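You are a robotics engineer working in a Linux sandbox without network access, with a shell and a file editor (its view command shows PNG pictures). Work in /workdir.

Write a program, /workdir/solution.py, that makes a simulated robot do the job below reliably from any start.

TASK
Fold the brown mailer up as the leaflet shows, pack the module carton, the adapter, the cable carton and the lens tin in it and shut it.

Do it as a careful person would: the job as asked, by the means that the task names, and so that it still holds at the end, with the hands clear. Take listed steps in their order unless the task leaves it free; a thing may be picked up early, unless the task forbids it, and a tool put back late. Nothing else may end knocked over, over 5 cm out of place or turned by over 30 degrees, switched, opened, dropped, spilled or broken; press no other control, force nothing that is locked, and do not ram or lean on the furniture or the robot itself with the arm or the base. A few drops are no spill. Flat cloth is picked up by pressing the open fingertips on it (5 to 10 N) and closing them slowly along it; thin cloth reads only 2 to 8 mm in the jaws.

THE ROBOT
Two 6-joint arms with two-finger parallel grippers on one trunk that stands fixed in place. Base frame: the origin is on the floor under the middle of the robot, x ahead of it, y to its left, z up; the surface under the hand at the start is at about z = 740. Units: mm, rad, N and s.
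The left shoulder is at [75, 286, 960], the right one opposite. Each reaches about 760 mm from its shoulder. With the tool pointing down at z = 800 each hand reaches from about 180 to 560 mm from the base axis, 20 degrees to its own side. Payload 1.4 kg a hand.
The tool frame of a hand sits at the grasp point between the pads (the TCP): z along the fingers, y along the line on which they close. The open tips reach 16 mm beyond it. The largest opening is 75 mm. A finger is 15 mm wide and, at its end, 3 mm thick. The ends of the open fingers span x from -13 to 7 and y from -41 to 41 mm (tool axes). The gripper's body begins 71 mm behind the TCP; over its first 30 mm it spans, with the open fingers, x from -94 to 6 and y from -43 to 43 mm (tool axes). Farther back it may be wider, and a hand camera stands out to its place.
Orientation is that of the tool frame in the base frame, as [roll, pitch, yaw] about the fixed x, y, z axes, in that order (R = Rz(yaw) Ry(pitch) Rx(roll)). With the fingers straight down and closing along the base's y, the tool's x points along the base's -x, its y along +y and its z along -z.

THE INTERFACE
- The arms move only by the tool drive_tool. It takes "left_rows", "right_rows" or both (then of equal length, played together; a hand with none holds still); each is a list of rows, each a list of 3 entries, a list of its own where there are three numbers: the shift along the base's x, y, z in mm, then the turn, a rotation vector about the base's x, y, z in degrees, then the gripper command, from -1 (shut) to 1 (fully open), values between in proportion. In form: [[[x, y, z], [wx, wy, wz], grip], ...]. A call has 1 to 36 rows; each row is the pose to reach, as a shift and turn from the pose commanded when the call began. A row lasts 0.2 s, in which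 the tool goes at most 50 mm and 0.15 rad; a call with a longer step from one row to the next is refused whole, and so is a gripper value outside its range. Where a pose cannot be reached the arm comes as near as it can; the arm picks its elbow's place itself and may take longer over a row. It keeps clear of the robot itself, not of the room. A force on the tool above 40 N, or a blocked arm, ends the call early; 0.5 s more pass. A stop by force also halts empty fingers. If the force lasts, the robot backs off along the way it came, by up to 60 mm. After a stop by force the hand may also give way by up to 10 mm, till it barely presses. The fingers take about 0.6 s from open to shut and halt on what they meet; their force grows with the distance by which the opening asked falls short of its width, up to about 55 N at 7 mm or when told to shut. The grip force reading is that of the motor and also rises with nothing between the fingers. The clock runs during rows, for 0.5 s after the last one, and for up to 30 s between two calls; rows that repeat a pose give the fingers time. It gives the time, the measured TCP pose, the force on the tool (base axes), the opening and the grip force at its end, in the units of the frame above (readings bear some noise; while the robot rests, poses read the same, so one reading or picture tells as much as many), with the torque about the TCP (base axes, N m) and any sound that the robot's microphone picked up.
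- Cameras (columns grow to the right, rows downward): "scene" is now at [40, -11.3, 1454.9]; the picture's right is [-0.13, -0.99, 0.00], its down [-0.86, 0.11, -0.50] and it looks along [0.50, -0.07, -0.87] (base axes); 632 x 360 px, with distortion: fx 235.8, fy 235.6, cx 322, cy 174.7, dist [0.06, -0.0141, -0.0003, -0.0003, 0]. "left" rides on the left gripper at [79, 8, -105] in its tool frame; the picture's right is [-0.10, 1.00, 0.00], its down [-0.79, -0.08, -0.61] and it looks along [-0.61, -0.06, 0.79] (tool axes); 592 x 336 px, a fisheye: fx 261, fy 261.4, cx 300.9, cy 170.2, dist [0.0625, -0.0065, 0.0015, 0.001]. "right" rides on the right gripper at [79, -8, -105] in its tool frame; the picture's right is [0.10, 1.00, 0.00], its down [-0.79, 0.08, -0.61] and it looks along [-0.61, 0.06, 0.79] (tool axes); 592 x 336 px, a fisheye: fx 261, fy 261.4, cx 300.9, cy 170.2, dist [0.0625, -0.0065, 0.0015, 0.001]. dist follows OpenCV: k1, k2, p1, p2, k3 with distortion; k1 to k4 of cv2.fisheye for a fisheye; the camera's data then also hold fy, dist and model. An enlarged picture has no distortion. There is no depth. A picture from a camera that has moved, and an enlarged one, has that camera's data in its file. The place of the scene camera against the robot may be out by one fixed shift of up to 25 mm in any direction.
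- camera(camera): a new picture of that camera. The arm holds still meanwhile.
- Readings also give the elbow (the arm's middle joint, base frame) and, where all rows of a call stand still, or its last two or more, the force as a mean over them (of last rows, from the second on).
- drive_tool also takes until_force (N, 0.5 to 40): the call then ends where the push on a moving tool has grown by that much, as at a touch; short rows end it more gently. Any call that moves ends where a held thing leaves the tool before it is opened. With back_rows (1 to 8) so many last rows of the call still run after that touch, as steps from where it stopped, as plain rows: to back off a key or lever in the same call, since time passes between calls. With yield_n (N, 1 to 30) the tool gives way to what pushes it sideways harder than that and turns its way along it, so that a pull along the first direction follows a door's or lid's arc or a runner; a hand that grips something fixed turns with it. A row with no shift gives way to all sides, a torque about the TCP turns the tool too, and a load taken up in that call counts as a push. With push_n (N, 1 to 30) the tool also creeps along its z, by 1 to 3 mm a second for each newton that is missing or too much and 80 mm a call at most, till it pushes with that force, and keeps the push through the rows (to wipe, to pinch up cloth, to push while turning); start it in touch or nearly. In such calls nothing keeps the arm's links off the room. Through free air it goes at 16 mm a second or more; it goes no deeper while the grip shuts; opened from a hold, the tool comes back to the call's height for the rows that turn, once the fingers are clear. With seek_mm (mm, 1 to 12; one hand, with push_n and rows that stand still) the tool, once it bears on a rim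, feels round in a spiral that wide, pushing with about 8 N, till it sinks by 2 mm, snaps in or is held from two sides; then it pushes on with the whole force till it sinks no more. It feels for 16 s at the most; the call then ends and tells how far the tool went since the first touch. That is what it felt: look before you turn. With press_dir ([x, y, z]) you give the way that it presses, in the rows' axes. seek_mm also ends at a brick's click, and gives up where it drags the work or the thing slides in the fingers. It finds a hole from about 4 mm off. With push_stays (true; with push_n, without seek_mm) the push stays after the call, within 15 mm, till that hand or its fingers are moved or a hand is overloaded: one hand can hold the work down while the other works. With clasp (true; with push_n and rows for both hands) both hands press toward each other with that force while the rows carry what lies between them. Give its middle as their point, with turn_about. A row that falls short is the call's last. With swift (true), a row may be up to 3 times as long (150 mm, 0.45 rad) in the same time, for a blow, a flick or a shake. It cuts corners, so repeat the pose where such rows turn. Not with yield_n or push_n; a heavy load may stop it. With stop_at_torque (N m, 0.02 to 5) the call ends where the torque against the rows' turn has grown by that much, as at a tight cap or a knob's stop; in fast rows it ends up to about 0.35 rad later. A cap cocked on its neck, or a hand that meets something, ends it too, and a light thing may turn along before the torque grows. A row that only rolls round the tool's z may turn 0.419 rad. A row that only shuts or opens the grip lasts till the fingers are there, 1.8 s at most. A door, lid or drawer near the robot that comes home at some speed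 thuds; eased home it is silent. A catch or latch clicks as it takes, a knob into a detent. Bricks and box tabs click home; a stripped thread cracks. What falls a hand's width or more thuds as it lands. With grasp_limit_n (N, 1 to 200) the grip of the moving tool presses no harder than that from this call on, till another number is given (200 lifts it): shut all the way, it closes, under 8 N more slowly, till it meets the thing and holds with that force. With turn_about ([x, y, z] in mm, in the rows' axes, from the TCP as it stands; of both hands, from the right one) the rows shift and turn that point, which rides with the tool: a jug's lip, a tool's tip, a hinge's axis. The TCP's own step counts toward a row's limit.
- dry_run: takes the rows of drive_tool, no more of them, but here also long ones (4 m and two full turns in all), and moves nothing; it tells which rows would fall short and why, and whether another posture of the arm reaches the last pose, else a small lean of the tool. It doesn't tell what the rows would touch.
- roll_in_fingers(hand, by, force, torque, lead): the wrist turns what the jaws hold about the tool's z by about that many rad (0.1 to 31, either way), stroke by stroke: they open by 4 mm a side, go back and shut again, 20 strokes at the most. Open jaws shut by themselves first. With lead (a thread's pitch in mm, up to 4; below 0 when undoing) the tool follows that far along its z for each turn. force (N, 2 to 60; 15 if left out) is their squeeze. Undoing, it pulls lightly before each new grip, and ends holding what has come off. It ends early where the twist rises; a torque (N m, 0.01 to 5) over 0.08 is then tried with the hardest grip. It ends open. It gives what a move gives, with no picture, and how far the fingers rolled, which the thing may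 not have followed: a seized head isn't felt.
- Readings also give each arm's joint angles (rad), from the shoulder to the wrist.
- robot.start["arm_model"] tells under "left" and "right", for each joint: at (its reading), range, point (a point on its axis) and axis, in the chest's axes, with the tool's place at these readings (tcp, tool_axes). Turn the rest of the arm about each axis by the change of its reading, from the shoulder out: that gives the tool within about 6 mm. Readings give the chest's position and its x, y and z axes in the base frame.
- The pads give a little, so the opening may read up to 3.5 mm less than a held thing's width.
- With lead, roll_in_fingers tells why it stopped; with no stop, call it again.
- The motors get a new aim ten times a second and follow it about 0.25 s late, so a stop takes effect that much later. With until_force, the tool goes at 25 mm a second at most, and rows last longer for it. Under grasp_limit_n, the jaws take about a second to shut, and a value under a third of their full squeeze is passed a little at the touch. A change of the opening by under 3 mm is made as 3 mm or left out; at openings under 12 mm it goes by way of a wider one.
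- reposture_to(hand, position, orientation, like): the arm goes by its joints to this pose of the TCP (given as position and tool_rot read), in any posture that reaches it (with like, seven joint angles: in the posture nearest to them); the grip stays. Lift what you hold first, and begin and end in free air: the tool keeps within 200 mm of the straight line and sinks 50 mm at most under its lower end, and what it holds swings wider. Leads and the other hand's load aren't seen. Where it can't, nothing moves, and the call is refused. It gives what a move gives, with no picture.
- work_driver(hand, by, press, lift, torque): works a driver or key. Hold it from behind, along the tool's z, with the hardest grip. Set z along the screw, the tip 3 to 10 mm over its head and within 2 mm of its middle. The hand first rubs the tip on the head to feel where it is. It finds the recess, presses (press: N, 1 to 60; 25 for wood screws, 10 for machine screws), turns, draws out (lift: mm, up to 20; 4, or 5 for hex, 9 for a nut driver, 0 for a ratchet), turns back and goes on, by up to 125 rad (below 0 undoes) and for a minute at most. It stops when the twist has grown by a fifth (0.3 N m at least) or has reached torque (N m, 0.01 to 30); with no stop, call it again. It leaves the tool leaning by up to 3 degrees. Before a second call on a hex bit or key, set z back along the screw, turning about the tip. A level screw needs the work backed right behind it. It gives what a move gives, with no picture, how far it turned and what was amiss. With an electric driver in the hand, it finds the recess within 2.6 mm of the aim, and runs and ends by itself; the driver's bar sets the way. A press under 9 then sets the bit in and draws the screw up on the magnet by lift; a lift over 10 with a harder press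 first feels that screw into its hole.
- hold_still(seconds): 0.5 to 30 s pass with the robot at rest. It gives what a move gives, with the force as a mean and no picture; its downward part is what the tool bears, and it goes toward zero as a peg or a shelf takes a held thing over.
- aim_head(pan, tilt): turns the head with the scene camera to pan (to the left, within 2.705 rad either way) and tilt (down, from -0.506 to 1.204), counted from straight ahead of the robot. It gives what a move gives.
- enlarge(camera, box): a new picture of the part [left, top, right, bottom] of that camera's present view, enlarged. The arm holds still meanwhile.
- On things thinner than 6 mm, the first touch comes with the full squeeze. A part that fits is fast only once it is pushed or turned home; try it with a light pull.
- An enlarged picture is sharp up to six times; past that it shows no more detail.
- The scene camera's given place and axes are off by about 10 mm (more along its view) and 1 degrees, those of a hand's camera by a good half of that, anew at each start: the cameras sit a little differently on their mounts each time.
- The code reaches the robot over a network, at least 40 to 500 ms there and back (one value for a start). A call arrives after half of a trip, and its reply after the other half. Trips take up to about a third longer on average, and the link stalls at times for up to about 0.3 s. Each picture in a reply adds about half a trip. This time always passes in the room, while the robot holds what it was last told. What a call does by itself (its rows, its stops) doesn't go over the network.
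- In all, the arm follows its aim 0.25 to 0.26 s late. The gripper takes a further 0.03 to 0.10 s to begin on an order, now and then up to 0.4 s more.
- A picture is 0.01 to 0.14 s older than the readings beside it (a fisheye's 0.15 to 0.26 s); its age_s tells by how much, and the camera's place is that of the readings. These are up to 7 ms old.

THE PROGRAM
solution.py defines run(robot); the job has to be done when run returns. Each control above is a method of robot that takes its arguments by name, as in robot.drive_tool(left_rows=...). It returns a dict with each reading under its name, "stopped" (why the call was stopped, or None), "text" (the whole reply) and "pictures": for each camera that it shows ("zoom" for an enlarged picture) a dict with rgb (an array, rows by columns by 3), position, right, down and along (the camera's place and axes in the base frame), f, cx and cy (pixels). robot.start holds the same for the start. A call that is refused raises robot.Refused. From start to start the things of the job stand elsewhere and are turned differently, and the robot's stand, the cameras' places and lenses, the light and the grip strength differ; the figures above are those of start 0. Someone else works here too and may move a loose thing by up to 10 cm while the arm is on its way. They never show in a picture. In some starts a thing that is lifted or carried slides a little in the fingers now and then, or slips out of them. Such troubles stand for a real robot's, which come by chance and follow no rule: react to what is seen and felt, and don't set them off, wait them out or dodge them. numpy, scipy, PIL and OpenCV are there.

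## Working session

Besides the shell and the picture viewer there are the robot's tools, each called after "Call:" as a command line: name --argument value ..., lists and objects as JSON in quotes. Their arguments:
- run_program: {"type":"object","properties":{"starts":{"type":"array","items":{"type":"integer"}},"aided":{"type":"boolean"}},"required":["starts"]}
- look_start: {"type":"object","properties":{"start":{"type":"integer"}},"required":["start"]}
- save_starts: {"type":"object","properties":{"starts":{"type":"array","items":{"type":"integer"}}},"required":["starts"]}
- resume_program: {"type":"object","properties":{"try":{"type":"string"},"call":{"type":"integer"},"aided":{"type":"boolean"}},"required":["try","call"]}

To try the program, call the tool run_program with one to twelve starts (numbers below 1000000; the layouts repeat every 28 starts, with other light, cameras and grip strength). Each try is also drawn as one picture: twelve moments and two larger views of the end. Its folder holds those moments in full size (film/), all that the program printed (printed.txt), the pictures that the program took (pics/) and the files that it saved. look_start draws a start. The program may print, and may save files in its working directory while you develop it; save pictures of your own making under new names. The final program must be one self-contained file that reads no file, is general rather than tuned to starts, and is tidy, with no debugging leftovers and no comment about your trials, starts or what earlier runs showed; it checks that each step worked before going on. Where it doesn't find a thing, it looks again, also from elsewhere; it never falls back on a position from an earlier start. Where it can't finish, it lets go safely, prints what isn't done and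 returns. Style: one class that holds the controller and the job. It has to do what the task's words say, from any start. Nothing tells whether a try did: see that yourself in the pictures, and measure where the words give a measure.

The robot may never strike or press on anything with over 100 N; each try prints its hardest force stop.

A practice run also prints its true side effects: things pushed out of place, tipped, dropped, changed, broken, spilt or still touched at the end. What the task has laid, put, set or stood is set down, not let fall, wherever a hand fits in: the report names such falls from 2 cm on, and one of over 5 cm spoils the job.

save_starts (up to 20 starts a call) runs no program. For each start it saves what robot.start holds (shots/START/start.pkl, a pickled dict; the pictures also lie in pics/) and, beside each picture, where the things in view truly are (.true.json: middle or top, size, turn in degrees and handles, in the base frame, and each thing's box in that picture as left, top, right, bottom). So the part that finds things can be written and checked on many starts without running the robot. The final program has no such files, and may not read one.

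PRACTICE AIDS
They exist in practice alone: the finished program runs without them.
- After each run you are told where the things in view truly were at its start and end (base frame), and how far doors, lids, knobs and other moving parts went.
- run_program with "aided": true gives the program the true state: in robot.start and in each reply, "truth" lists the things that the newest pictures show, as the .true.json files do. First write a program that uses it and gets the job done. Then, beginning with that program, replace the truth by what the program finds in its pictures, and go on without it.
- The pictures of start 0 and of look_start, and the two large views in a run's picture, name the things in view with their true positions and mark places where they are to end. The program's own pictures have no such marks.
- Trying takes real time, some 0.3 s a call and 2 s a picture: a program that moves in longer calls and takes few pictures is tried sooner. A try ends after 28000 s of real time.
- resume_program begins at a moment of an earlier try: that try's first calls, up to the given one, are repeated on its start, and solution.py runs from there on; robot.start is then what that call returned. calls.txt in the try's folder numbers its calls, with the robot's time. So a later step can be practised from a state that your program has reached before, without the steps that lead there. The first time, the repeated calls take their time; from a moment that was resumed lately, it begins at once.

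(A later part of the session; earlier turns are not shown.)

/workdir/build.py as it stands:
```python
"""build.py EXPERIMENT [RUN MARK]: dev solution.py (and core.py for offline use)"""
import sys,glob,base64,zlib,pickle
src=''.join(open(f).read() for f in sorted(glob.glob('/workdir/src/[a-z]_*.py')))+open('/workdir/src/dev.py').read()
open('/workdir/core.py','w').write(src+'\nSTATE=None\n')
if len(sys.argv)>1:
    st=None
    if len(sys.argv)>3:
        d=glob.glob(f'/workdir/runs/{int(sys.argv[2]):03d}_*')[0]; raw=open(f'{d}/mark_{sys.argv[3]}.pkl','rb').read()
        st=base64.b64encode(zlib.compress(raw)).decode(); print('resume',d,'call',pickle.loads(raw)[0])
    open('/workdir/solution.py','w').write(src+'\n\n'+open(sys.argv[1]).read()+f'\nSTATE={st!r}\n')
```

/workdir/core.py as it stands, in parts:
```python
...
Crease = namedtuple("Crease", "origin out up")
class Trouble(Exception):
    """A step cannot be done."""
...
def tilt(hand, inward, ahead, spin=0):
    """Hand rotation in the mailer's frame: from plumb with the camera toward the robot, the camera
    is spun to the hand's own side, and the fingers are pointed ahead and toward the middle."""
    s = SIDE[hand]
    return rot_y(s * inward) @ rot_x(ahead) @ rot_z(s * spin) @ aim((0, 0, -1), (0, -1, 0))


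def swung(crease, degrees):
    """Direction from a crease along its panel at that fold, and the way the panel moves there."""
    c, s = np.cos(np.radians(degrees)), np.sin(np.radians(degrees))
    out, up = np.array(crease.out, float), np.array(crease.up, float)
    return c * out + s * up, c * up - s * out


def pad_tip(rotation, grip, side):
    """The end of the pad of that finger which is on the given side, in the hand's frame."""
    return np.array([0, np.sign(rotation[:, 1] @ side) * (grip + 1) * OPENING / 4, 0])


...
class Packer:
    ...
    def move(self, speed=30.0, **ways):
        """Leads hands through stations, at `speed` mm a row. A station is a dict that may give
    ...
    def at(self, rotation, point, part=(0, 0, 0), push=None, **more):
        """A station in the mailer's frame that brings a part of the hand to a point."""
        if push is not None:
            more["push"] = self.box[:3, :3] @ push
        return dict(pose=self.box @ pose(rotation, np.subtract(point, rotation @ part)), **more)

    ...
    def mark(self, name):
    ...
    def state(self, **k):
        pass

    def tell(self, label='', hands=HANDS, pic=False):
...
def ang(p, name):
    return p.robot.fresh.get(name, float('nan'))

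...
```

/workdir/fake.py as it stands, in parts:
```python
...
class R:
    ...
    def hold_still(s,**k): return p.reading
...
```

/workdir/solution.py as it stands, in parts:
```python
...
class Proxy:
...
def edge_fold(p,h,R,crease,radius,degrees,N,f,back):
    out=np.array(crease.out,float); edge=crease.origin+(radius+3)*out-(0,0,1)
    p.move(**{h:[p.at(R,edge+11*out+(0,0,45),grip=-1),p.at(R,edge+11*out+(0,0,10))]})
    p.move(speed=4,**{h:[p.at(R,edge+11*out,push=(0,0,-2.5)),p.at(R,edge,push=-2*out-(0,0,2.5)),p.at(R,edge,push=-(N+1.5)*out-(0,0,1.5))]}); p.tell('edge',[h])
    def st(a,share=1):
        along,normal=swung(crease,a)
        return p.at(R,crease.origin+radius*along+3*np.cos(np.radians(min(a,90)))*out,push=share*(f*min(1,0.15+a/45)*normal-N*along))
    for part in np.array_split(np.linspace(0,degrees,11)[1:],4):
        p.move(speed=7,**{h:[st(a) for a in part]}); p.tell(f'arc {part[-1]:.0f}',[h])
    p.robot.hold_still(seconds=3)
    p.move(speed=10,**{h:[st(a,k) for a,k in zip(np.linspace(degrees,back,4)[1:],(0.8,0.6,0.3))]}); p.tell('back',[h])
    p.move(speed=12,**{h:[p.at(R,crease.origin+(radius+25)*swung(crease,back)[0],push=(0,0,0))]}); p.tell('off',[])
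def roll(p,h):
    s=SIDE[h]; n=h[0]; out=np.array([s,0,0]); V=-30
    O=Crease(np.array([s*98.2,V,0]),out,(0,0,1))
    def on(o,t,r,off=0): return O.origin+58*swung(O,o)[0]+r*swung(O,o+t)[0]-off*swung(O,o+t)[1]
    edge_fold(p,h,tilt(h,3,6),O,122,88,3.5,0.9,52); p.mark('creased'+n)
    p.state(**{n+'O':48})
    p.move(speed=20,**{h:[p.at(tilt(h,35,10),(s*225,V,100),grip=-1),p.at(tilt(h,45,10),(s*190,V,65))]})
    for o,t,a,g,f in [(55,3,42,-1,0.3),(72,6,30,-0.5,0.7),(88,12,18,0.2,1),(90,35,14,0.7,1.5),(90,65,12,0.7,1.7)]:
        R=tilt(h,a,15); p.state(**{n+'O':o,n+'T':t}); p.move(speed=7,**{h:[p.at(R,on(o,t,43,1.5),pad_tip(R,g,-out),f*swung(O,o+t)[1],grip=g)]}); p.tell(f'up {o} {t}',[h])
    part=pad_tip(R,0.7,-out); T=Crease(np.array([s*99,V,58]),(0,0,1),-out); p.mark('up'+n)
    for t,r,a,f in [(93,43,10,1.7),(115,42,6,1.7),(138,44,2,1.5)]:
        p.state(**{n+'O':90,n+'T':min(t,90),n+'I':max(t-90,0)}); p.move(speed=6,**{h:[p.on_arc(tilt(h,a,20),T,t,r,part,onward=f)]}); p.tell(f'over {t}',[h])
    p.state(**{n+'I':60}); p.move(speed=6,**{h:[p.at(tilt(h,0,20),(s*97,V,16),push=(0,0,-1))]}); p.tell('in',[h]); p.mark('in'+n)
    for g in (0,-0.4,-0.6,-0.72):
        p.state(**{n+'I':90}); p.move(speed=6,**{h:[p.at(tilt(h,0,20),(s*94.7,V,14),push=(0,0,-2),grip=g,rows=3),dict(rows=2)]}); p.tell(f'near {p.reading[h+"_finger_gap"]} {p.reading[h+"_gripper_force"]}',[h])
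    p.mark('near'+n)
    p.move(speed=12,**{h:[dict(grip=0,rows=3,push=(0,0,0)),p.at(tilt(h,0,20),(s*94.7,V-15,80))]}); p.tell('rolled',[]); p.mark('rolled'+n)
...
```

```bash
cd /workdir && cp x.py tmp/x_034.py && cat > x.py <<'EOF'
def experiment(p):
    p.state(F=85,B=85,lfe=-9,rfe=85,lbe=-9,rbe=78)
    h='right'; s=1; out=np.array([s,0,0]); V=-30
    O=Crease(np.array([s*98.2,V,0]),out,(0,0,1))
    def tot(): return round(ang(p,'rO')+ang(p,'rT')+ang(p,'rI'))
    for g,a,N in [(-1,3,3.5),(-1,3,6),(-1,-5,6),(-1,12,6),(0,10,3.5),(0,10,6)]:
      res=[]
      for b,c in [(0,0),(0,-6),(0,6),(6,0),(6,-6),(6,6),(-5,0),(14,0)]:
        R=tilt(h,a,b,c); part=pad_tip(R,g,out); E=220.8+(3 if g==-1 else 0); edge=np.array([E,V,-1.])
        p.move(**{h:[p.at(R,edge+(11,0,12),part,grip=g,push=(0,0,0))]})
        way=[p.at(R,edge+11*out,part,(0,0,-2.5)),p.at(R,edge,part,-2*out-(0,0,2.5)),p.at(R,edge,part,-(N+1.5)*out-(0,0,1.5))]
        for t in (4,9,14):
            along,normal=swung(O,t); way.append(p.at(R,O.origin+(E-98.2)*along,part,0.4*normal-N*along))
        p.move(speed=5,**{h:way}); res.append(tot())
        p.move(speed=15,**{h:[p.at(R,(s*240,V,30),part,(0,0,0))]})
      print(g,a,N,res)
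EOF
python3 build.py x.py 29 rolledr && python3 fake.py | tail -1
```

```text
resume /workdir/runs/029_start4 call 146
ok 144
```

Call:
resume_program --try "runs/029_start4" --call 146 --aided true

```text
start 4: the program ran to its end; ended at 629 s after 144 calls; force stops 0; side effects: sample box is still touched; picture: runs/035_start4/film.png
truly, at the start (base frame, mm): brown mailer middle [469.0, -13.0, 741.0], turned -95.0 degrees; module carton middle [560.0, 412.0, 752.0], turned -91.0 degrees; brown mailer inside top [473.0, -14.0, 743.0], turned -95.0 degrees; adapter middle [460.0, 298.0, 749.0], turned -128.0 degrees; cable carton middle [516.0, -383.0, 748.0], turned 75.0 degrees; lens tin middle [606.0, -279.0, 750.0], turned -121.0 degrees; brown mailer left front ear middle [395.0, 113.0, 741.0], turned to -0.0 degrees (shut 90.0, open 0.0); brown mailer left inner wall middle [486.0, 177.0, 741.0], turned to 0.0 degrees (shut 90.0, open 0.0); brown mailer left wall top middle [483.0, 146.0, 741.0], turned to 0.0 degrees (shut 90.0, open 0.0); brown mailer left outer wall middle [480.0, 114.0, 741.0], turned to -0.0 degrees (shut 90.0, open 0.0); brown mailer front wall middle [384.0, -6.0, 741.0], turned to 0.0 degrees (shut 90.0, open 0.0); brown mailer left back ear middle [563.0, 98.0, 741.0], turned to 0.0 degrees (shut 90.0, open 0.0); brown mailer back wall middle [554.0, -21.0, 741.0], turned to -0.0 degrees (shut 90.0, open 0.0); brown mailer right front ear middle [374.0, -125.0, 741.0], turned to -0.0 degrees (shut 90.0, open 0.0); brown mailer left lid wing middle [648.0, 79.0, 741.0], turned to 0.0 degrees (shut 90.0, open 0.0); brown mailer right inner wall middle [451.0, -204.0, 741.0], turned to 0.0 degrees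 (shut 90.0, open 0.0)
truly, at the end (base frame, mm): brown mailer middle [419.0, -15.0, 741.0], turned -89.0 degrees; module carton middle [560.0, 412.0, 752.0], turned -91.0 degrees; brown mailer inside top [423.0, -15.0, 743.0], turned -89.0 degrees; adapter middle [460.0, 298.0, 749.0], turned -128.0 degrees; cable carton middle [516.0, -383.0, 748.0], turned 75.0 degrees; lens tin middle [606.0, -279.0, 750.0], turned -121.0 degrees; brown mailer front wall middle [361.0, -17.0, 770.0], turned to 85.4 degrees (shut 90.0, open 0.0); brown mailer right inner wall middle [423.0, -207.0, 743.0], turned to 0.7 degrees (shut 90.0, open 0.0); brown mailer back wall middle [478.0, -14.0, 771.0], turned to 84.9 degrees (shut 90.0, open 0.0); brown mailer right wall top middle [422.0, -175.0, 742.0], turned to 0.8 degrees (shut 90.0, open 0.0); brown mailer left outer wall middle [417.0, 112.0, 742.0], turned to 0.3 degrees (shut 90.0, open 0.0); brown mailer left front ear middle [355.0, 103.0, 769.0], turned to -8.7 degrees (shut 90.0, open 0.0); brown mailer right outer wall middle [422.0, -143.0, 742.0], turned to 0.4 degrees (shut 90.0, open 0.0); brown mailer left back ear middle [480.0, 105.0, 769.0], turned to -8.5 degrees (shut 90.0, open 0.0); brown mailer right front ear middle [387.0, -113.0, 771.0], turned to 84.6 degrees (shut 90.0, open 0.0); brown mailer lid middle [481.0, -14.0, 854.0], turned to 5.0 degrees (shut 90.0, open 0.0)
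truly, parts that move: brown mailer left front ear turns from 90 (shut) to 0 (open) degrees: -0 at the start, -9 to -0 on the way, -8.7 at the end; brown mailer left inner wall turns from 90 (shut) to 0 (open) degrees: 0 at the start, 0 to 0 on the way, 0 at the end; brown mailer left wall top turns from 90 (shut) to 0 (open) degrees: 0 at the start, 0 to 0 on the way, 0 at the end; brown mailer left outer wall turns from 90 (shut) to 0 (open) degrees: -0 at the start, -0 to 0.3 on the way, 0.3 at the end; brown mailer front wall turns from 90 (shut) to 0 (open) degrees: 0 at the start, 0 to 85.7 on the way, 85.4 at the end; brown mailer left back ear turns from 90 (shut) to 0 (open) degrees: 0 at the start, -8.8 to 0 on the way, -8.5 at the end; brown mailer back wall turns from 90 (shut) to 0 (open) degrees: -0 at the start, -0 to 85.1 on the way, 84.9 at the end; brown mailer right front ear turns from 90 (shut) to 0 (open) degrees: -0 at the start, -0 to 84.9 on the way, 84.6 at the end
-1 3 3.5 [21, 23, 22, 3, 24, 1, 23, 0]
-1 3 6 [26, 26, 26, 25, 25, 3, 26, 0]
-1 -5 6 [24, 24, 25, 24, 25, 0, 25, 0]
-1 12 6 [0, 0, 0, 1, 24, 0, 0, 0]
0 10 3.5 [22, 22, 22, 22, 1, 0, 21, 1]
0 10 6 [25, 25, 24, 24, 23, 0, 25, 2]
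real time 195 cpu 3
```

```bash
cd /workdir && python3 - <<'EOF'
s=open('tmp/x_034.py').read()
s=s.replace("edge_fold(p,h,tilt(h,3,6),O,122,88,3.5,0.9,52)","edge_fold(p,h,tilt(h,-1,-2,-2),O,122,72,5.5,0.9,42)")
s=s.replace("p.state(**{n+'O':48})","p.state(**{n+'O':38})").replace("(s*225,V,100),grip=-1),p.at(tilt(h,45,10),(s*190,V,65))","(s*235,V,85),grip=-1),p.at(tilt(h,48,10),(s*200,V,48))").replace("[(55,3,42,-1,0.3)","[(50,3,45,-1,0.3)")
s=s.replace("p.tell('off',[])","p.tell('off',[])\n    if p.robot.truth and ang(p,'rO')+ang(p,'rT')<10: raise Trouble('missed')")
open('x.py','w').write(s)
EOF
python3 build.py x.py 29 rolledr && python3 fake.py v | cut -c1-200 | sed 's/l:floor=-1.4(z0) table=1.4//' | sed -n '6,11p;$p'
```

```text
resume /workdir/runs/029_start4 call 146
5 r6 [0.4 0.6 1.5 1.1 1.6 0.4]    r: hands 132 cmd 143 body 91
6 r9 [0.3 0.6 1.6 1.  1.6 0.2]    r: hands 170 cmd 200 body 91
7 r3 [0.2 0.6 1.6 1.  1.6 0.2]    r: hands 191 cmd 224 body 91
8 r9 [-0.1  0.6  2.   0.4  0.7 -0.1]    r: hands 207 cmd 242 body 91
9 r7 [-0.   0.4  2.2  0.2  0.8  0.2]    r:rI=-1.5(z0)  hands 166 cmd 210 body 91
10 r5 [0.2 0.3 2.1 0.4 1.1 0.3]    r:rI=-1.5(z-5)  hands 131 cmd 177 body 91
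ok 26
```

Call:
resume_program --try "runs/029_start4" --call 146 --aided true

```text
start 4: the program ran to its end; ended at 351 s after 28 calls; force stops 0; side effects: none; picture: runs/036_start4/film.png
truly, at the start (base frame, mm): brown mailer middle [469.0, -13.0, 741.0], turned -95.0 degrees; module carton middle [560.0, 412.0, 752.0], turned -91.0 degrees; brown mailer inside top [473.0, -14.0, 743.0], turned -95.0 degrees; adapter middle [460.0, 298.0, 749.0], turned -128.0 degrees; cable carton middle [516.0, -383.0, 748.0], turned 75.0 degrees; lens tin middle [606.0, -279.0, 750.0], turned -121.0 degrees; brown mailer left front ear middle [395.0, 113.0, 741.0], turned to -0.0 degrees (shut 90.0, open 0.0); brown mailer left inner wall middle [486.0, 177.0, 741.0], turned to 0.0 degrees (shut 90.0, open 0.0); brown mailer left wall top middle [483.0, 146.0, 741.0], turned to 0.0 degrees (shut 90.0, open 0.0); brown mailer left outer wall middle [480.0, 114.0, 741.0], turned to -0.0 degrees (shut 90.0, open 0.0); brown mailer front wall middle [384.0, -6.0, 741.0], turned to 0.0 degrees (shut 90.0, open 0.0); brown mailer left back ear middle [563.0, 98.0, 741.0], turned to 0.0 degrees (shut 90.0, open 0.0); brown mailer back wall middle [554.0, -21.0, 741.0], turned to -0.0 degrees (shut 90.0, open 0.0); brown mailer right front ear middle [374.0, -125.0, 741.0], turned to -0.0 degrees (shut 90.0, open 0.0); brown mailer left lid wing middle [648.0, 79.0, 741.0], turned to 0.0 degrees (shut 90.0, open 0.0); brown mailer right inner wall middle [451.0, -204.0, 741.0], turned to 0.0 degrees (shut 90.0, open 0.0)
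truly, at the end (base frame, mm): brown mailer middle [418.0, -16.0, 741.0], turned -89.0 degrees; module carton middle [560.0, 412.0, 752.0], turned -91.0 degrees; brown mailer inside top [422.0, -16.0, 743.0], turned -89.0 degrees; adapter middle [460.0, 298.0, 749.0], turned -128.0 degrees; cable carton middle [516.0, -383.0, 748.0], turned 75.0 degrees; lens tin middle [606.0, -279.0, 750.0], turned -121.0 degrees; power lead middle [455.0, 507.0, 742.0]; brown mailer right inner wall middle [422.0, -207.0, 743.0], turned to -0.0 degrees (shut 90.0, open 0.0); brown mailer right wall top middle [421.0, -176.0, 742.0], turned to -0.1 degrees (shut 90.0, open 0.0); brown mailer left inner wall middle [415.0, 176.0, 742.0], turned to 0.1 degrees (shut 90.0, open 0.0); brown mailer right front ear middle [386.0, -114.0, 772.0], turned to 84.8 degrees (shut 90.0, open 0.0); power lead middle [455.0, 602.0, 742.0]; brown mailer left front ear middle [353.0, 102.0, 769.0], turned to -8.9 degrees (shut 90.0, open 0.0); brown mailer right lid wing middle [481.0, -123.0, 855.0], turned to 1.1 degrees (shut 90.0, open 0.0); brown mailer right outer wall middle [421.0, -143.0, 742.0], turned to 0.9 degrees (shut 90.0, open 0.0); brown mailer left wall top middle [415.0, 144.0, 742.0], turned to 0.4 degrees (shut 90.0, open 0.0)
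truly, parts that move: brown mailer left front ear turns from 90 (shut) to 0 (open) degrees: -0 at the start, -9 to -0 on the way, -8.9 at the end; brown mailer left inner wall turns from 90 (shut) to 0 (open) degrees: 0 at the start, 0 to 0.1 on the way, 0.1 at the end; brown mailer left wall top turns from 90 (shut) to 0 (open) degrees: 0 at the start, 0 to 0.4 on the way, 0.4 at the end; brown mailer left outer wall turns from 90 (shut) to 0 (open) degrees: -0 at the start, -0 to 0.1 on the way, 0.1 at the end; brown mailer front wall turns from 90 (shut) to 0 (open) degrees: 0 at the start, 0 to 85.7 on the way, 83.9 at the end; brown mailer left back ear turns from 90 (shut) to 0 (open) degrees: 0 at the start, -8.8 to 0 on the way, -8.7 at the end; brown mailer back wall turns from 90 (shut) to 0 (open) degrees: -0 at the start, -0 to 85.1 on the way, 85.1 at the end; brown mailer right front ear turns from 90 (shut) to 0 (open) degrees: -0 at the start, -0 to 84.9 on the way, 84.8 at the end
[148] edge:  | r at[223,-29,-2] err[-1,1,-1] F[9,1,0]
[149] arc 22: rI=13 rO=9 rT=14 | r at[211,-30,44] err[-4,0,0] F[5,0,0]
[150] arc 43: rI=-0 rO=1 rT=-0 | r at[163,-26,79] err[-26,4,-4] F[1,0,-2]
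[151] arc 58:  | r at[143,-25,100] err[-22,5,-4] F[2,-2,0]
[152] arc 72:  | r at[121,-26,106] err[-16,4,-10] F[-1,3,1]
[154] back:  | r at[184,-32,78] err[-7,-2,-4] F[-1,0,0]
[155] off: B=85 F=86 L=5 lbe=-9 lfe=-9 rfe=85
MARK creasedr call 155 clock 318.1
[157] up 50 3:  | r at[162,-31,77] err[0,-1,-1] F[1,-2,0]
[158] up 72 6:  | r at[131,-30,96] err[-3,0,4] F[2,-4,0]
[159] up 88 12:  | r at[112,-31,94] err[-4,-1,1] F[2,-6,0]
[160] up 90 35:  | r at[101,-32,86] err[-5,-2,-1] F[1,-3,0]
[161] up 90 65:  | r at[88,-31,69] err[-3,-1,-2] F[1,-1,1]
MARK upr call 161 clock 328.6
[162] over 93:  | r at[92,-37,46] err[4,-7,-6] F[0,1,1]
[163] over 115:  | r at[100,-35,34] err[7,-5,-4] F[1,-1,0]
[164] over 138:  | r at[110,-36,22] err[9,-6,-4] F[0,0,3]
[165] in:  | r at[100,-34,13] err[3,-4,-3] F[2,-2,1]
MARK inr call 165 clock 334.0
[166] near 37.7 0.1:  | r at[98,-33,10] err[3,-3,-4] F[1,-1,0]
[167] near 22.8 0.1: F=84 | r at[98,-33,10] err[3,-3,-4] F[1,0,0]
[168] near 14.8 0.1:  | r at[98,-33,11] err[3,-3,-3] F[1,-1,0]
[169] near 10.8 0.0:  | r at[98,-33,11] err[3,-3,-3] F[1,-1,1]
MARK nearr call 169 clock 340.9
[170] rolled: B=85 F=84 L=5 lbe=-9 lfe=-9 rbe=78 rfe=85
MARK rolledr call 170 clock 343.4
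[174] end: lfe=-9 rfe=85
MARK end call 174 clock 351.0
real time 29 cpu 1
```

```bash
cd /workdir && cat runs/036_start4/printed.txt | cut -c1-200 | head -14
```

```text
[148] edge:  | r at[223,-29,-2] err[-1,1,-1] F[9,1,0]
[149] arc 22: rI=13 rO=9 rT=14 | r at[211,-30,44] err[-4,0,0] F[5,0,0]
[150] arc 43: rI=-0 rO=1 rT=-0 | r at[163,-26,79] err[-26,4,-4] F[1,0,-2]
[151] arc 58:  | r at[143,-25,100] err[-22,5,-4] F[2,-2,0]
[152] arc 72:  | r at[121,-26,106] err[-16,4,-10] F[-1,3,1]
[154] back:  | r at[184,-32,78] err[-7,-2,-4] F[-1,0,0]
[155] off: B=85 F=86 L=5 lbe=-9 lfe=-9 rfe=85
MARK creasedr call 155 clock 318.1
[157] up 50 3:  | r at[162,-31,77] err[0,-1,-1] F[1,-2,0]
[158] up 72 6:  | r at[131,-30,96] err[-3,0,4] F[2,-4,0]
[159] up 88 12:  | r at[112,-31,94] err[-4,-1,1] F[2,-6,0]
[160] up 90 35:  | r at[101,-32,86] err[-5,-2,-1] F[1,-3,0]
[161] up 90 65:  | r at[88,-31,69] err[-3,-1,-2] F[1,-1,1]
MARK upr call 161 clock 328.6
```

```bash
cd /workdir && python3 - <<'EOF'
s=open('x.py').read()
a=s.index("    edge_fold(p,h,tilt(h,-1"); b=s.index("        R=tilt(h,a,15); p.state")
s=s[:a]+'''    edge_fold(p,h,tilt(h,-1,-2,-2),Crease(np.array([s*156.2,V,0]),out,(0,0,1)),64.5,82,5.5,1.6,48); p.mark('creased'+n)
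    p.state(**{n+'T':40})
    p.move(speed=20,**{h:[p.at(tilt(h,35,10),(s*240,V,55),grip=-1),p.at(tilt(h,48,10),(s*212,V,24))]})
    for o,t,a,g,f in [(3,46,46,-1,0.6),(15,55,32,-1,1.2),(35,55,22,-1,1.2),(55,56,16,-0.3,1.2),(75,57,14,0.4,1.2),(88,66,12,0.7,1.5)]:
'''+s[b:]
open('x.py','w').write(s)
EOF
python3 build.py x.py 29 rolledr && python3 fake.py v | cut -c1-200 | sed 's/l:floor=-1.4(z0) table=1.4//' | sed -n '6,16p;$p'
```

```text
resume /workdir/runs/029_start4 call 146
5 r4 [0.3 0.7 1.6 0.9 1.6 0.3]    r:rW=-0.8(z-82)  hands 140 cmd 166 body 91
6 r6 [0.2 0.6 1.7 0.9 1.6 0.2]    r: hands 170 cmd 209 body 91
7 r3 [0.2 0.6 1.7 0.9 1.6 0.2]    r: hands 189 cmd 229 body 91
8 r9 [-0.2  0.7  2.   0.4  0.7 -0.1]    r: hands 224 cmd 256 body 91
9 r5 [-0.1  0.6  2.2  0.1  0.8  0.1]    r:rI=-1.5(z-16)  hands 196 cmd 228 body 91
10 r4 [0.1 0.4 2.2 0.3 1.  0.2]    r:rI=-1.5(z-10)  hands 177 cmd 213 body 91
11 r5 [0.2 0.3 2.1 0.4 1.3 0.3]    r:rI=-1.5(z0)  hands 151 cmd 188 body 91
12 r3 [0.3 0.3 2.  0.5 1.4 0.3]    r:rI=-1.5(z-2)  hands 121 cmd 164 body 91
13 r3 [0.4 0.4 2.  0.5 1.4 0.4]    r:rI=-1.5(z0)  hands 89 cmd 133 body 91
14 r4 [0.4 0.4 2.  0.5 1.5 0.4]    r:rI=-1.5(z-0)  hands 66 cmd 108 body 91
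15 r4 [0.5 0.4 2.1 0.3 1.6 0.5]    r:rI=-1.5(z-1)  hands 58 cmd 107 body 91
ok 27
```

Call:
resume_program --try "runs/029_start4" --call 146 --aided true

```text
start 4: the program ran to its end; ended at 351 s after 29 calls; force stops 0; side effects: none; picture: runs/037_start4/film.png
truly, at the start (base frame, mm): brown mailer middle [469.0, -13.0, 741.0], turned -95.0 degrees; module carton middle [560.0, 412.0, 752.0], turned -91.0 degrees; brown mailer inside top [473.0, -14.0, 743.0], turned -95.0 degrees; adapter middle [460.0, 298.0, 749.0], turned -128.0 degrees; cable carton middle [516.0, -383.0, 748.0], turned 75.0 degrees; lens tin middle [606.0, -279.0, 750.0], turned -121.0 degrees; brown mailer left front ear middle [395.0, 113.0, 741.0], turned to -0.0 degrees (shut 90.0, open 0.0); brown mailer left inner wall middle [486.0, 177.0, 741.0], turned to 0.0 degrees (shut 90.0, open 0.0); brown mailer left wall top middle [483.0, 146.0, 741.0], turned to 0.0 degrees (shut 90.0, open 0.0); brown mailer left outer wall middle [480.0, 114.0, 741.0], turned to -0.0 degrees (shut 90.0, open 0.0); brown mailer front wall middle [384.0, -6.0, 741.0], turned to 0.0 degrees (shut 90.0, open 0.0); brown mailer left back ear middle [563.0, 98.0, 741.0], turned to 0.0 degrees (shut 90.0, open 0.0); brown mailer back wall middle [554.0, -21.0, 741.0], turned to -0.0 degrees (shut 90.0, open 0.0); brown mailer right front ear middle [374.0, -125.0, 741.0], turned to -0.0 degrees (shut 90.0, open 0.0); brown mailer left lid wing middle [648.0, 79.0, 741.0], turned to 0.0 degrees (shut 90.0, open 0.0); brown mailer right inner wall middle [451.0, -204.0, 741.0], turned to 0.0 degrees (shut 90.0, open 0.0)
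truly, at the end (base frame, mm): brown mailer middle [418.0, -16.0, 741.0], turned -89.0 degrees; module carton middle [560.0, 412.0, 752.0], turned -91.0 degrees; brown mailer inside top [422.0, -16.0, 743.0], turned -89.0 degrees; adapter middle [460.0, 298.0, 749.0], turned -128.0 degrees; cable carton middle [516.0, -383.0, 748.0], turned 75.0 degrees; lens tin middle [606.0, -279.0, 750.0], turned -121.0 degrees; power lead middle [455.0, 507.0, 742.0]; brown mailer right inner wall middle [422.0, -197.0, 766.0], turned to 6.6 degrees (shut 90.0, open 0.0); brown mailer right wall top middle [421.0, -175.0, 744.0], turned to 39.2 degrees (shut 90.0, open 0.0); brown mailer left inner wall middle [415.0, 176.0, 742.0], turned to 0.1 degrees (shut 90.0, open 0.0); power lead middle [455.0, 602.0, 742.0]; brown mailer right front ear middle [386.0, -114.0, 772.0], turned to 84.8 degrees (shut 90.0, open 0.0); brown mailer left front ear middle [353.0, 103.0, 769.0], turned to -8.9 degrees (shut 90.0, open 0.0); brown mailer right lid wing middle [482.0, -123.0, 855.0], turned to 1.0 degrees (shut 90.0, open 0.0); brown mailer right outer wall middle [421.0, -143.0, 742.0], turned to 0.0 degrees (shut 90.0, open 0.0); brown mailer left wall top middle [415.0, 144.0, 742.0], turned to 0.4 degrees (shut 90.0, open 0.0)
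truly, parts that move: brown mailer left front ear turns from 90 (shut) to 0 (open) degrees: -0 at the start, -9 to -0 on the way, -8.9 at the end; brown mailer left inner wall turns from 90 (shut) to 0 (open) degrees: 0 at the start, 0 to 0.1 on the way, 0.1 at the end; brown mailer left wall top turns from 90 (shut) to 0 (open) degrees: 0 at the start, 0 to 0.4 on the way, 0.4 at the end; brown mailer left outer wall turns from 90 (shut) to 0 (open) degrees: -0 at the start, -0 to 0.1 on the way, 0.1 at the end; brown mailer front wall turns from 90 (shut) to 0 (open) degrees: 0 at the start, 0 to 85.7 on the way, 83.9 at the end; brown mailer left back ear turns from 90 (shut) to 0 (open) degrees: 0 at the start, -8.8 to 0 on the way, -8.7 at the end; brown mailer back wall turns from 90 (shut) to 0 (open) degrees: -0 at the start, -0 to 85.1 on the way, 84.7 at the end; brown mailer right front ear turns from 90 (shut) to 0 (open) degrees: -0 at the start, -0 to 84.9 on the way, 84.8 at the end
[148] edge:  | r at[222,-31,-2] err[-1,-1,-1] F[8,4,0]
[149] arc 25: rI=9 rO=4 rT=10 | r at[218,-31,27] err[0,-1,0] F[7,1,-2]
[150] arc 49: rI=20 rO=-0 rT=32 | r at[200,-31,47] err[0,-1,-1] F[5,0,1]
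[151] arc 66: rT=53 | r at[180,-31,59] err[-4,-1,0] F[6,-7,2]
[152] arc 82: rT=72 | r at[162,-32,58] err[-3,-2,-5] F[4,-5,4]
[154] back: rI=11 rT=50 | r at[197,-30,45] err[-5,0,-3] F[0,1,1]
[155] off: B=85 F=86 L=5 lbe=-9 lfe=-9 rI=8 rT=39 rfe=85
MARK creasedr call 155 clock 315.8
[157] up 3 46: rO=3 rT=45 | r at[185,-31,35] err[0,-1,0] F[2,3,-1]
[158] up 15 55: rI=11 rO=10 rT=58 | r at[170,-31,56] err[0,-1,2] F[1,0,-3]
[159] up 35 55: rI=7 rO=0 rT=39 | r at[142,-29,80] err[-5,1,4] F[1,-1,-3]
[160] up 55 56:  | r at[125,-30,88] err[-5,0,4] F[0,-2,0]
[161] up 75 57:  | r at[108,-32,81] err[-3,-2,-1] F[3,-2,-1]
[162] up 88 66:  | r at[90,-31,69] err[-4,-1,-2] F[2,-2,0]
MARK upr call 162 clock 327.6
[163] over 93:  | r at[92,-37,45] err[4,-7,-6] F[-2,4,-1]
[164] over 115:  | r at[100,-35,34] err[8,-5,-4] F[1,-2,1]
[165] over 138:  | r at[110,-34,22] err[10,-4,-3] F[-1,0,0]
[166] in:  | r at[98,-34,13] err[1,-4,-3] F[1,0,0]
MARK inr call 166 clock 333.1
[167] near 37.4 0.1: F=84 | r at[97,-34,10] err[3,-4,-4] F[2,0,1]
[168] near 22.4 0.0:  | r at[97,-33,10] err[2,-3,-4] F[0,-1,0]
[169] near 15.4 0.1:  | r at[97,-33,10] err[2,-3,-4] F[1,-1,0]
[170] near 10.4 0.0:  | r at[97,-33,10] err[2,-3,-4] F[2,0,2]
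MARK nearr call 170 clock 340.7
[171] rolled: B=85 F=84 lbe=-9 lfe=-9 rI=7 rbe=78 rfe=85
MARK rolledr call 171 clock 343.2
[175] end: lfe=-9 rI=7 rT=39 rfe=85
MARK end call 175 clock 350.6
real time 34 cpu 1
```

```bash
cd /workdir && cat runs/037_start4/printed.txt | cut -c1-200 | head -14
```

```text
[148] edge:  | r at[222,-31,-2] err[-1,-1,-1] F[8,4,0]
[149] arc 25: rI=9 rO=4 rT=10 | r at[218,-31,27] err[0,-1,0] F[7,1,-2]
[150] arc 49: rI=20 rO=-0 rT=32 | r at[200,-31,47] err[0,-1,-1] F[5,0,1]
[151] arc 66: rT=53 | r at[180,-31,59] err[-4,-1,0] F[6,-7,2]
[152] arc 82: rT=72 | r at[162,-32,58] err[-3,-2,-5] F[4,-5,4]
[154] back: rI=11 rT=50 | r at[197,-30,45] err[-5,0,-3] F[0,1,1]
[155] off: B=85 F=86 L=5 lbe=-9 lfe=-9 rI=8 rT=39 rfe=85
MARK creasedr call 155 clock 315.8
[157] up 3 46: rO=3 rT=45 | r at[185,-31,35] err[0,-1,0] F[2,3,-1]
[158] up 15 55: rI=11 rO=10 rT=58 | r at[170,-31,56] err[0,-1,2] F[1,0,-3]
[159] up 35 55: rI=7 rO=0 rT=39 | r at[142,-29,80] err[-5,1,4] F[1,-1,-3]
[160] up 55 56:  | r at[125,-30,88] err[-5,0,4] F[0,-2,0]
[161] up 75 57:  | r at[108,-32,81] err[-3,-2,-1] F[3,-2,-1]
[162] up 88 66:  | r at[90,-31,69] err[-4,-1,-2] F[2,-2,0]
```

```bash
cd /workdir && python3 - <<'EOF'
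s=open('x.py').read()
a=s.index("    edge_fold(p,h,tilt(h,-1"); b=s.index("    part=pad_tip(R,0.7,-out); T=")
s=s[:a]+'''    p.state(**{n+'T':40}); R=tilt(h,25,5); part=pad_tip(R,0,out)
    p.move(speed=20,**{h:[p.at(R,(s*232,V,60),part,grip=0),p.at(R,(s*222,V,22),part)]})
    for u,w,a,b,t in [(192,28,22,10,52),(169,39,15,20,75)]:
        p.state(**{n+'T':t}); p.move(speed=7,**{h:[p.at(tilt(h,a,b),(s*u,V,w),part,(-s*1.5,0,0))]}); p.tell(f'under {t}',[h])
    p.move(speed=8,**{h:[p.at(tilt(h,15,20),on(3,72,40),push=(0,0,0),grip=-1,rows=4),dict(rows=2)]}); p.tell(f'pinch {p.reading[h+"_finger_gap"]}',[h])
    for o,t in [(15,77),(35,82),(60,88),(87,95)]:
        p.state(**{n+'O':o,n+'T':t-o}); p.move(speed=8,**{h:[p.at(tilt(h,90-t,20),on(o,t-o,40),push=1.5*swung(O,o)[1])]}); p.tell(f'carry {o}',[h])
    p.robot.hold_still(seconds=2); p.mark('carry'+n)
    p.state(**{n+'O':50,n+'T':35}); p.move(speed=12,**{h:[p.at(tilt(h,5,20),(s*120,V,98),push=(0,0,0),grip=0.7,rows=3),p.at(tilt(h,15,20),(s*150,V,130))]}); p.tell('loose',[])
    p.move(speed=20,**{h:[p.at(tilt(h,15,20),(s*185,V,125),grip=-0.5),p.at(tilt(h,15,20),(s*175,V,82))]})
    for o,t,a,g,f in [(55,38,15,0,0.5),(75,45,14,0.4,1),(88,55,13,0.7,1.5),(90,72,12,0.7,1.6)]:
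        R=tilt(h,a,20); p.state(**{n+'O':o,n+'T':t}); p.move(speed=7,**{h:[p.at(R,on(o,t,42,1.5),pad_tip(R,g,-out),f*swung(O,o+t)[1],grip=g)]}); p.tell(f'up {o} {t}',[h])
'''+s[b:]
s=s.replace("V=-30","V=-26")
open('x.py','w').write(s)
EOF
python3 build.py x.py 37 creasedr && python3 fake.py v | cut -c1-200 | sed 's/l:floor=-1.4(z0) table=1.4//' | sed -n '1,17p;$p'
```

```text
resume /workdir/runs/037_start4 call 155
0 r7 [ 0.   0.6  1.9  0.5  1.1 -0. ]    r: hands 197 cmd 232 body 91
1 r5 [0.1 0.5 2.  0.4 1.2 0.1]    r: hands 166 cmd 197 body 91
2 r4 [0.3 0.4 2.2 0.2 1.4 0.3]    r:rI=0.8(z0)  hands 136 cmd 174 body 91
3 r6 [0.2 0.4 2.2 0.2 1.4 0.2]    r:rI=-1.5(z-19)  hands 157 cmd 201 body 91
4 r2 [0.3 0.3 2.2 0.3 1.4 0.3]    r:rI=-1.5(z0)  hands 154 cmd 190 body 91
5 r3 [0.3 0.3 2.1 0.4 1.6 0.3]    r:rI=-1.5(z0)  hands 142 cmd 170 body 91
6 r4 [0.4 0.3 2.  0.5 1.7 0.4]    r:rI=-1.5(z0)  hands 118 cmd 140 body 91
7 r5 [0.6 0.4 1.8 0.7 1.8 0.5]    r:rI=-1.5(z0)  hands 86 cmd 100 body 91
8 r7 [0.3 0.2 2.  0.5 1.4 0.3]    r: hands 132 cmd 173 body 91
9 r5 [0.2 0.3 2.2 0.4 1.4 0.2]    r: hands 170 cmd 208 body 91
10 r4 [0.3 0.3 2.1 0.4 1.4 0.3]    r:rI=-1.5(z-9)  hands 135 cmd 179 body 91
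11 r5 [0.4 0.3 2.1 0.4 1.5 0.4]    r:rI=-1.5(z-1)  hands 98 cmd 140 body 91
12 r4 [0.4 0.3 2.1 0.4 1.5 0.4]    r:rI=-1.5(z0)  hands 72 cmd 113 body 91
13 r3 [0.5 0.4 2.  0.3 1.5 0.4]    r:rI=-1.4(z0)  hands 63 cmd 106 body 91
14 r3 [0.5 0.4 2.  0.3 1.6 0.5]    r:rI=-1.5(z-1)  hands 58 cmd 105 body 91
15 r3 [0.5 0.5 2.  0.3 1.6 0.5]    r:rI=-1.5(z0)  hands 55 cmd 110 body 91
16 r3 [0.5 0.5 2.  0.3 1.7 0.4]    r:rI=-1.5(z-1)  hands 57 cmd 112 body 91
ok 26
```

Call:
resume_program --try "runs/037_start4" --call 155 --aided true

```text
start 4: the program ran to its end; ended at 353 s after 22 calls; force stops 0; side effects: sample box is still touched; sample box right side is still touched; sample box right inner is still touched; picture: runs/038_start4/film.png
truly, at the start (base frame, mm): brown mailer middle [469.0, -13.0, 741.0], turned -95.0 degrees; module carton middle [560.0, 412.0, 752.0], turned -91.0 degrees; brown mailer inside top [473.0, -14.0, 743.0], turned -95.0 degrees; adapter middle [460.0, 298.0, 749.0], turned -128.0 degrees; cable carton middle [516.0, -383.0, 748.0], turned 75.0 degrees; lens tin middle [606.0, -279.0, 750.0], turned -121.0 degrees; brown mailer left front ear middle [395.0, 113.0, 741.0], turned to -0.0 degrees (shut 90.0, open 0.0); brown mailer left inner wall middle [486.0, 177.0, 741.0], turned to 0.0 degrees (shut 90.0, open 0.0); brown mailer left wall top middle [483.0, 146.0, 741.0], turned to 0.0 degrees (shut 90.0, open 0.0); brown mailer left outer wall middle [480.0, 114.0, 741.0], turned to -0.0 degrees (shut 90.0, open 0.0); brown mailer front wall middle [384.0, -6.0, 741.0], turned to 0.0 degrees (shut 90.0, open 0.0); brown mailer left back ear middle [563.0, 98.0, 741.0], turned to 0.0 degrees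 (shut 90.0, open 0.0); brown mailer back wall middle [554.0, -21.0, 741.0], turned to -0.0 degrees (shut 90.0, open 0.0); brown mailer right front ear middle [374.0, -125.0, 741.0], turned to -0.0 degrees (shut 90.0, open 0.0); brown mailer left lid wing middle [648.0, 79.0, 741.0], turned to 0.0 degrees (shut 90.0, open 0.0); brown mailer right inner wall middle [451.0, -204.0, 741.0], turned to 0.0 degrees (shut 90.0, open 0.0)
truly, at the end (base frame, mm): brown mailer middle [419.0, -16.0, 742.0], turned -89.0 degrees; module carton middle [560.0, 412.0, 752.0], turned -91.0 degrees; brown mailer inside top [423.0, -16.0, 743.0], turned -89.0 degrees; adapter middle [460.0, 298.0, 749.0], turned -128.0 degrees; cable carton middle [516.0, -383.0, 748.0], turned 75.0 degrees; lens tin middle [606.0, -279.0, 750.0], turned -121.0 degrees; brown mailer right front ear middle [386.0, -112.0, 771.0], turned to 89.5 degrees (shut 90.0, open 0.0); brown mailer right inner wall middle [421.0, -106.0, 774.0], turned to 109.8 degrees (shut 90.0, open 0.0); brown mailer right outer wall middle [421.0, -114.0, 771.0], turned to 89.7 degrees (shut 90.0, open 0.0); brown mailer right wall top middle [421.0, -111.0, 801.0], turned to 64.8 degrees (shut 90.0, open 0.0); brown mailer front wall middle [360.0, -17.0, 770.0], turned to 84.6 degrees (shut 90.0, open 0.0); brown mailer right back ear middle [457.0, -110.0, 773.0], turned to 89.7 degrees (shut 90.0, open 0.0); brown mailer back wall middle [480.0, -15.0, 770.0], turned to 81.2 degrees (shut 90.0, open 0.0); brown mailer left outer wall middle [416.0, 112.0, 742.0], turned to 0.1 degrees (shut 90.0, open 0.0); brown mailer left front ear middle [353.0, 102.0, 769.0], turned to -8.9 degrees (shut 90.0, open 0.0); brown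 mailer left back ear middle [481.0, 105.0, 768.0], turned to -8.7 degrees (shut 90.0, open 0.0)
truly, parts that move: brown mailer left front ear turns from 90 (shut) to 0 (open) degrees: -0 at the start, -9 to -0 on the way, -8.9 at the end; brown mailer left inner wall turns from 90 (shut) to 0 (open) degrees: 0 at the start, 0 to 0 on the way, 0 at the end; brown mailer left wall top turns from 90 (shut) to 0 (open) degrees: 0 at the start, 0 to 0 on the way, 0 at the end; brown mailer left outer wall turns from 90 (shut) to 0 (open) degrees: -0 at the start, -0 to 0.1 on the way, 0.1 at the end; brown mailer front wall turns from 90 (shut) to 0 (open) degrees: 0 at the start, 0 to 85.7 on the way, 84.6 at the end; brown mailer left back ear turns from 90 (shut) to 0 (open) degrees: 0 at the start, -8.8 to 0 on the way, -8.7 at the end; brown mailer back wall turns from 90 (shut) to 0 (open) degrees: -0 at the start, -0 to 85.1 on the way, 81.2 at the end; brown mailer right front ear turns from 90 (shut) to 0 (open) degrees: -0 at the start, -0 to 89.5 on the way, 89.5 at the end
[157] under 52: rT=44 | r at[170,-26,38] err[-5,0,3] F[1,2,0]
[158] under 75: rI=12 rO=5 rT=60 | r at[149,-24,46] err[-1,2,2] F[1,3,-1]
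[159] pinch 2.2: rT=59 | r at[169,-24,42] err[2,2,0] F[0,2,0]
[160] carry 15: rI=9 rO=18 rT=50 box[419,-16,741] -89 t0 | r at[163,-24,54] err[0,2,0] F[4,-5,-2]
[161] carry 35: rI=6 rO=39 rT=37 box[419,-16,742] -89 t0 | r at[150,-24,74] err[-2,2,2] F[2,-3,-3]
[162] carry 60: B=81 rI=3 rO=62 rT=24 rbe=83 box[419,-16,741] -89 t0 | r at[127,-25,89] err[-1,1,-1] F[2,-2,-2]
[163] carry 87: rI=-1 rO=82 rT=16 rbe=88 rfe=88 | r at[102,-25,96] err[4,1,-2] F[6,-4,-4]
MARK carryr call 164 clock 328.8
[165] loose: B=81 F=85 L=5 lbe=-9 lfe=-9 rI=7 rT=38 rfe=85
[167] up 55 38: rO=52 rT=43 rbe=79 | r at[149,-24,85] err[0,2,1] F[1,-4,-1]
[168] up 75 45: B=79 rI=9 rO=71 rT=48 rbe=84 | r at[119,-26,87] err[0,0,1] F[2,-1,-1]
[169] up 88 55: rI=10 rO=84 rT=56 rbe=88 rfe=88 | r at[98,-26,77] err[-1,0,0] F[1,-2,1]
[170] up 90 72: rI=14 rO=87 rT=67 | r at[89,-27,65] err[-2,-1,-1] F[4,-1,2]
MARK upr call 170 clock 341.6
[171] over 93: rI=28 rT=71 rbe=90 | r at[88,-27,52] err[0,-1,1] F[1,-1,3]
[172] over 115: rI=49 | r at[92,-26,40] err[0,0,2] F[4,-6,4]
[173] over 138: rI=72 rT=69 | r at[99,-25,28] err[-2,1,3] F[0,-2,3]
[174] in: rI=76 rT=68 rbe=89 | r at[91,-24,20] err[-6,2,4] F[-2,2,0]
MARK inr call 174 clock 346.9
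[175] near 37.9 0.0: rI=87 rT=67 | r at[87,-24,15] err[-7,2,1] F[0,0,1]
[176] near 22.8 1.4: B=81 rI=100 rO=89 rT=64 | r at[90,-24,15] err[-5,2,1] F[0,0,2]
Traceback (most recent call last):
  File "solution.py", line 676, in run
  File "solution.py", line 747, in experiment
  File "solution.py", line 742, in roll
  File "solution.py", line 403, in move
  File "solution.py", line 420, in send
<run_path>.Trouble: a move was cut short: stopped in row 4 (right hand): the held thing left the tool; the commanded pose is now the measured one
real time 25 cpu 1
```

```bash
cd /workdir && cat runs/038_start4/printed.txt | cut -c1-200 | head -12
```

```text
[157] under 52: rT=44 | r at[170,-26,38] err[-5,0,3] F[1,2,0]
[158] under 75: rI=12 rO=5 rT=60 | r at[149,-24,46] err[-1,2,2] F[1,3,-1]
[159] pinch 2.2: rT=59 | r at[169,-24,42] err[2,2,0] F[0,2,0]
[160] carry 15: rI=9 rO=18 rT=50 box[419,-16,741] -89 t0 | r at[163,-24,54] err[0,2,0] F[4,-5,-2]
[161] carry 35: rI=6 rO=39 rT=37 box[419,-16,742] -89 t0 | r at[150,-24,74] err[-2,2,2] F[2,-3,-3]
[162] carry 60: B=81 rI=3 rO=62 rT=24 rbe=83 box[419,-16,741] -89 t0 | r at[127,-25,89] err[-1,1,-1] F[2,-2,-2]
[163] carry 87: rI=-1 rO=82 rT=16 rbe=88 rfe=88 | r at[102,-25,96] err[4,1,-2] F[6,-4,-4]
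MARK carryr call 164 clock 328.8
[165] loose: B=81 F=85 L=5 lbe=-9 lfe=-9 rI=7 rT=38 rfe=85
[167] up 55 38: rO=52 rT=43 rbe=79 | r at[149,-24,85] err[0,2,1] F[1,-4,-1]
[168] up 75 45: B=79 rI=9 rO=71 rT=48 rbe=84 | r at[119,-26,87] err[0,0,1] F[2,-1,-1]
[169] up 88 55: rI=10 rO=84 rT=56 rbe=88 rfe=88 | r at[98,-26,77] err[-1,0,0] F[1,-2,1]
```

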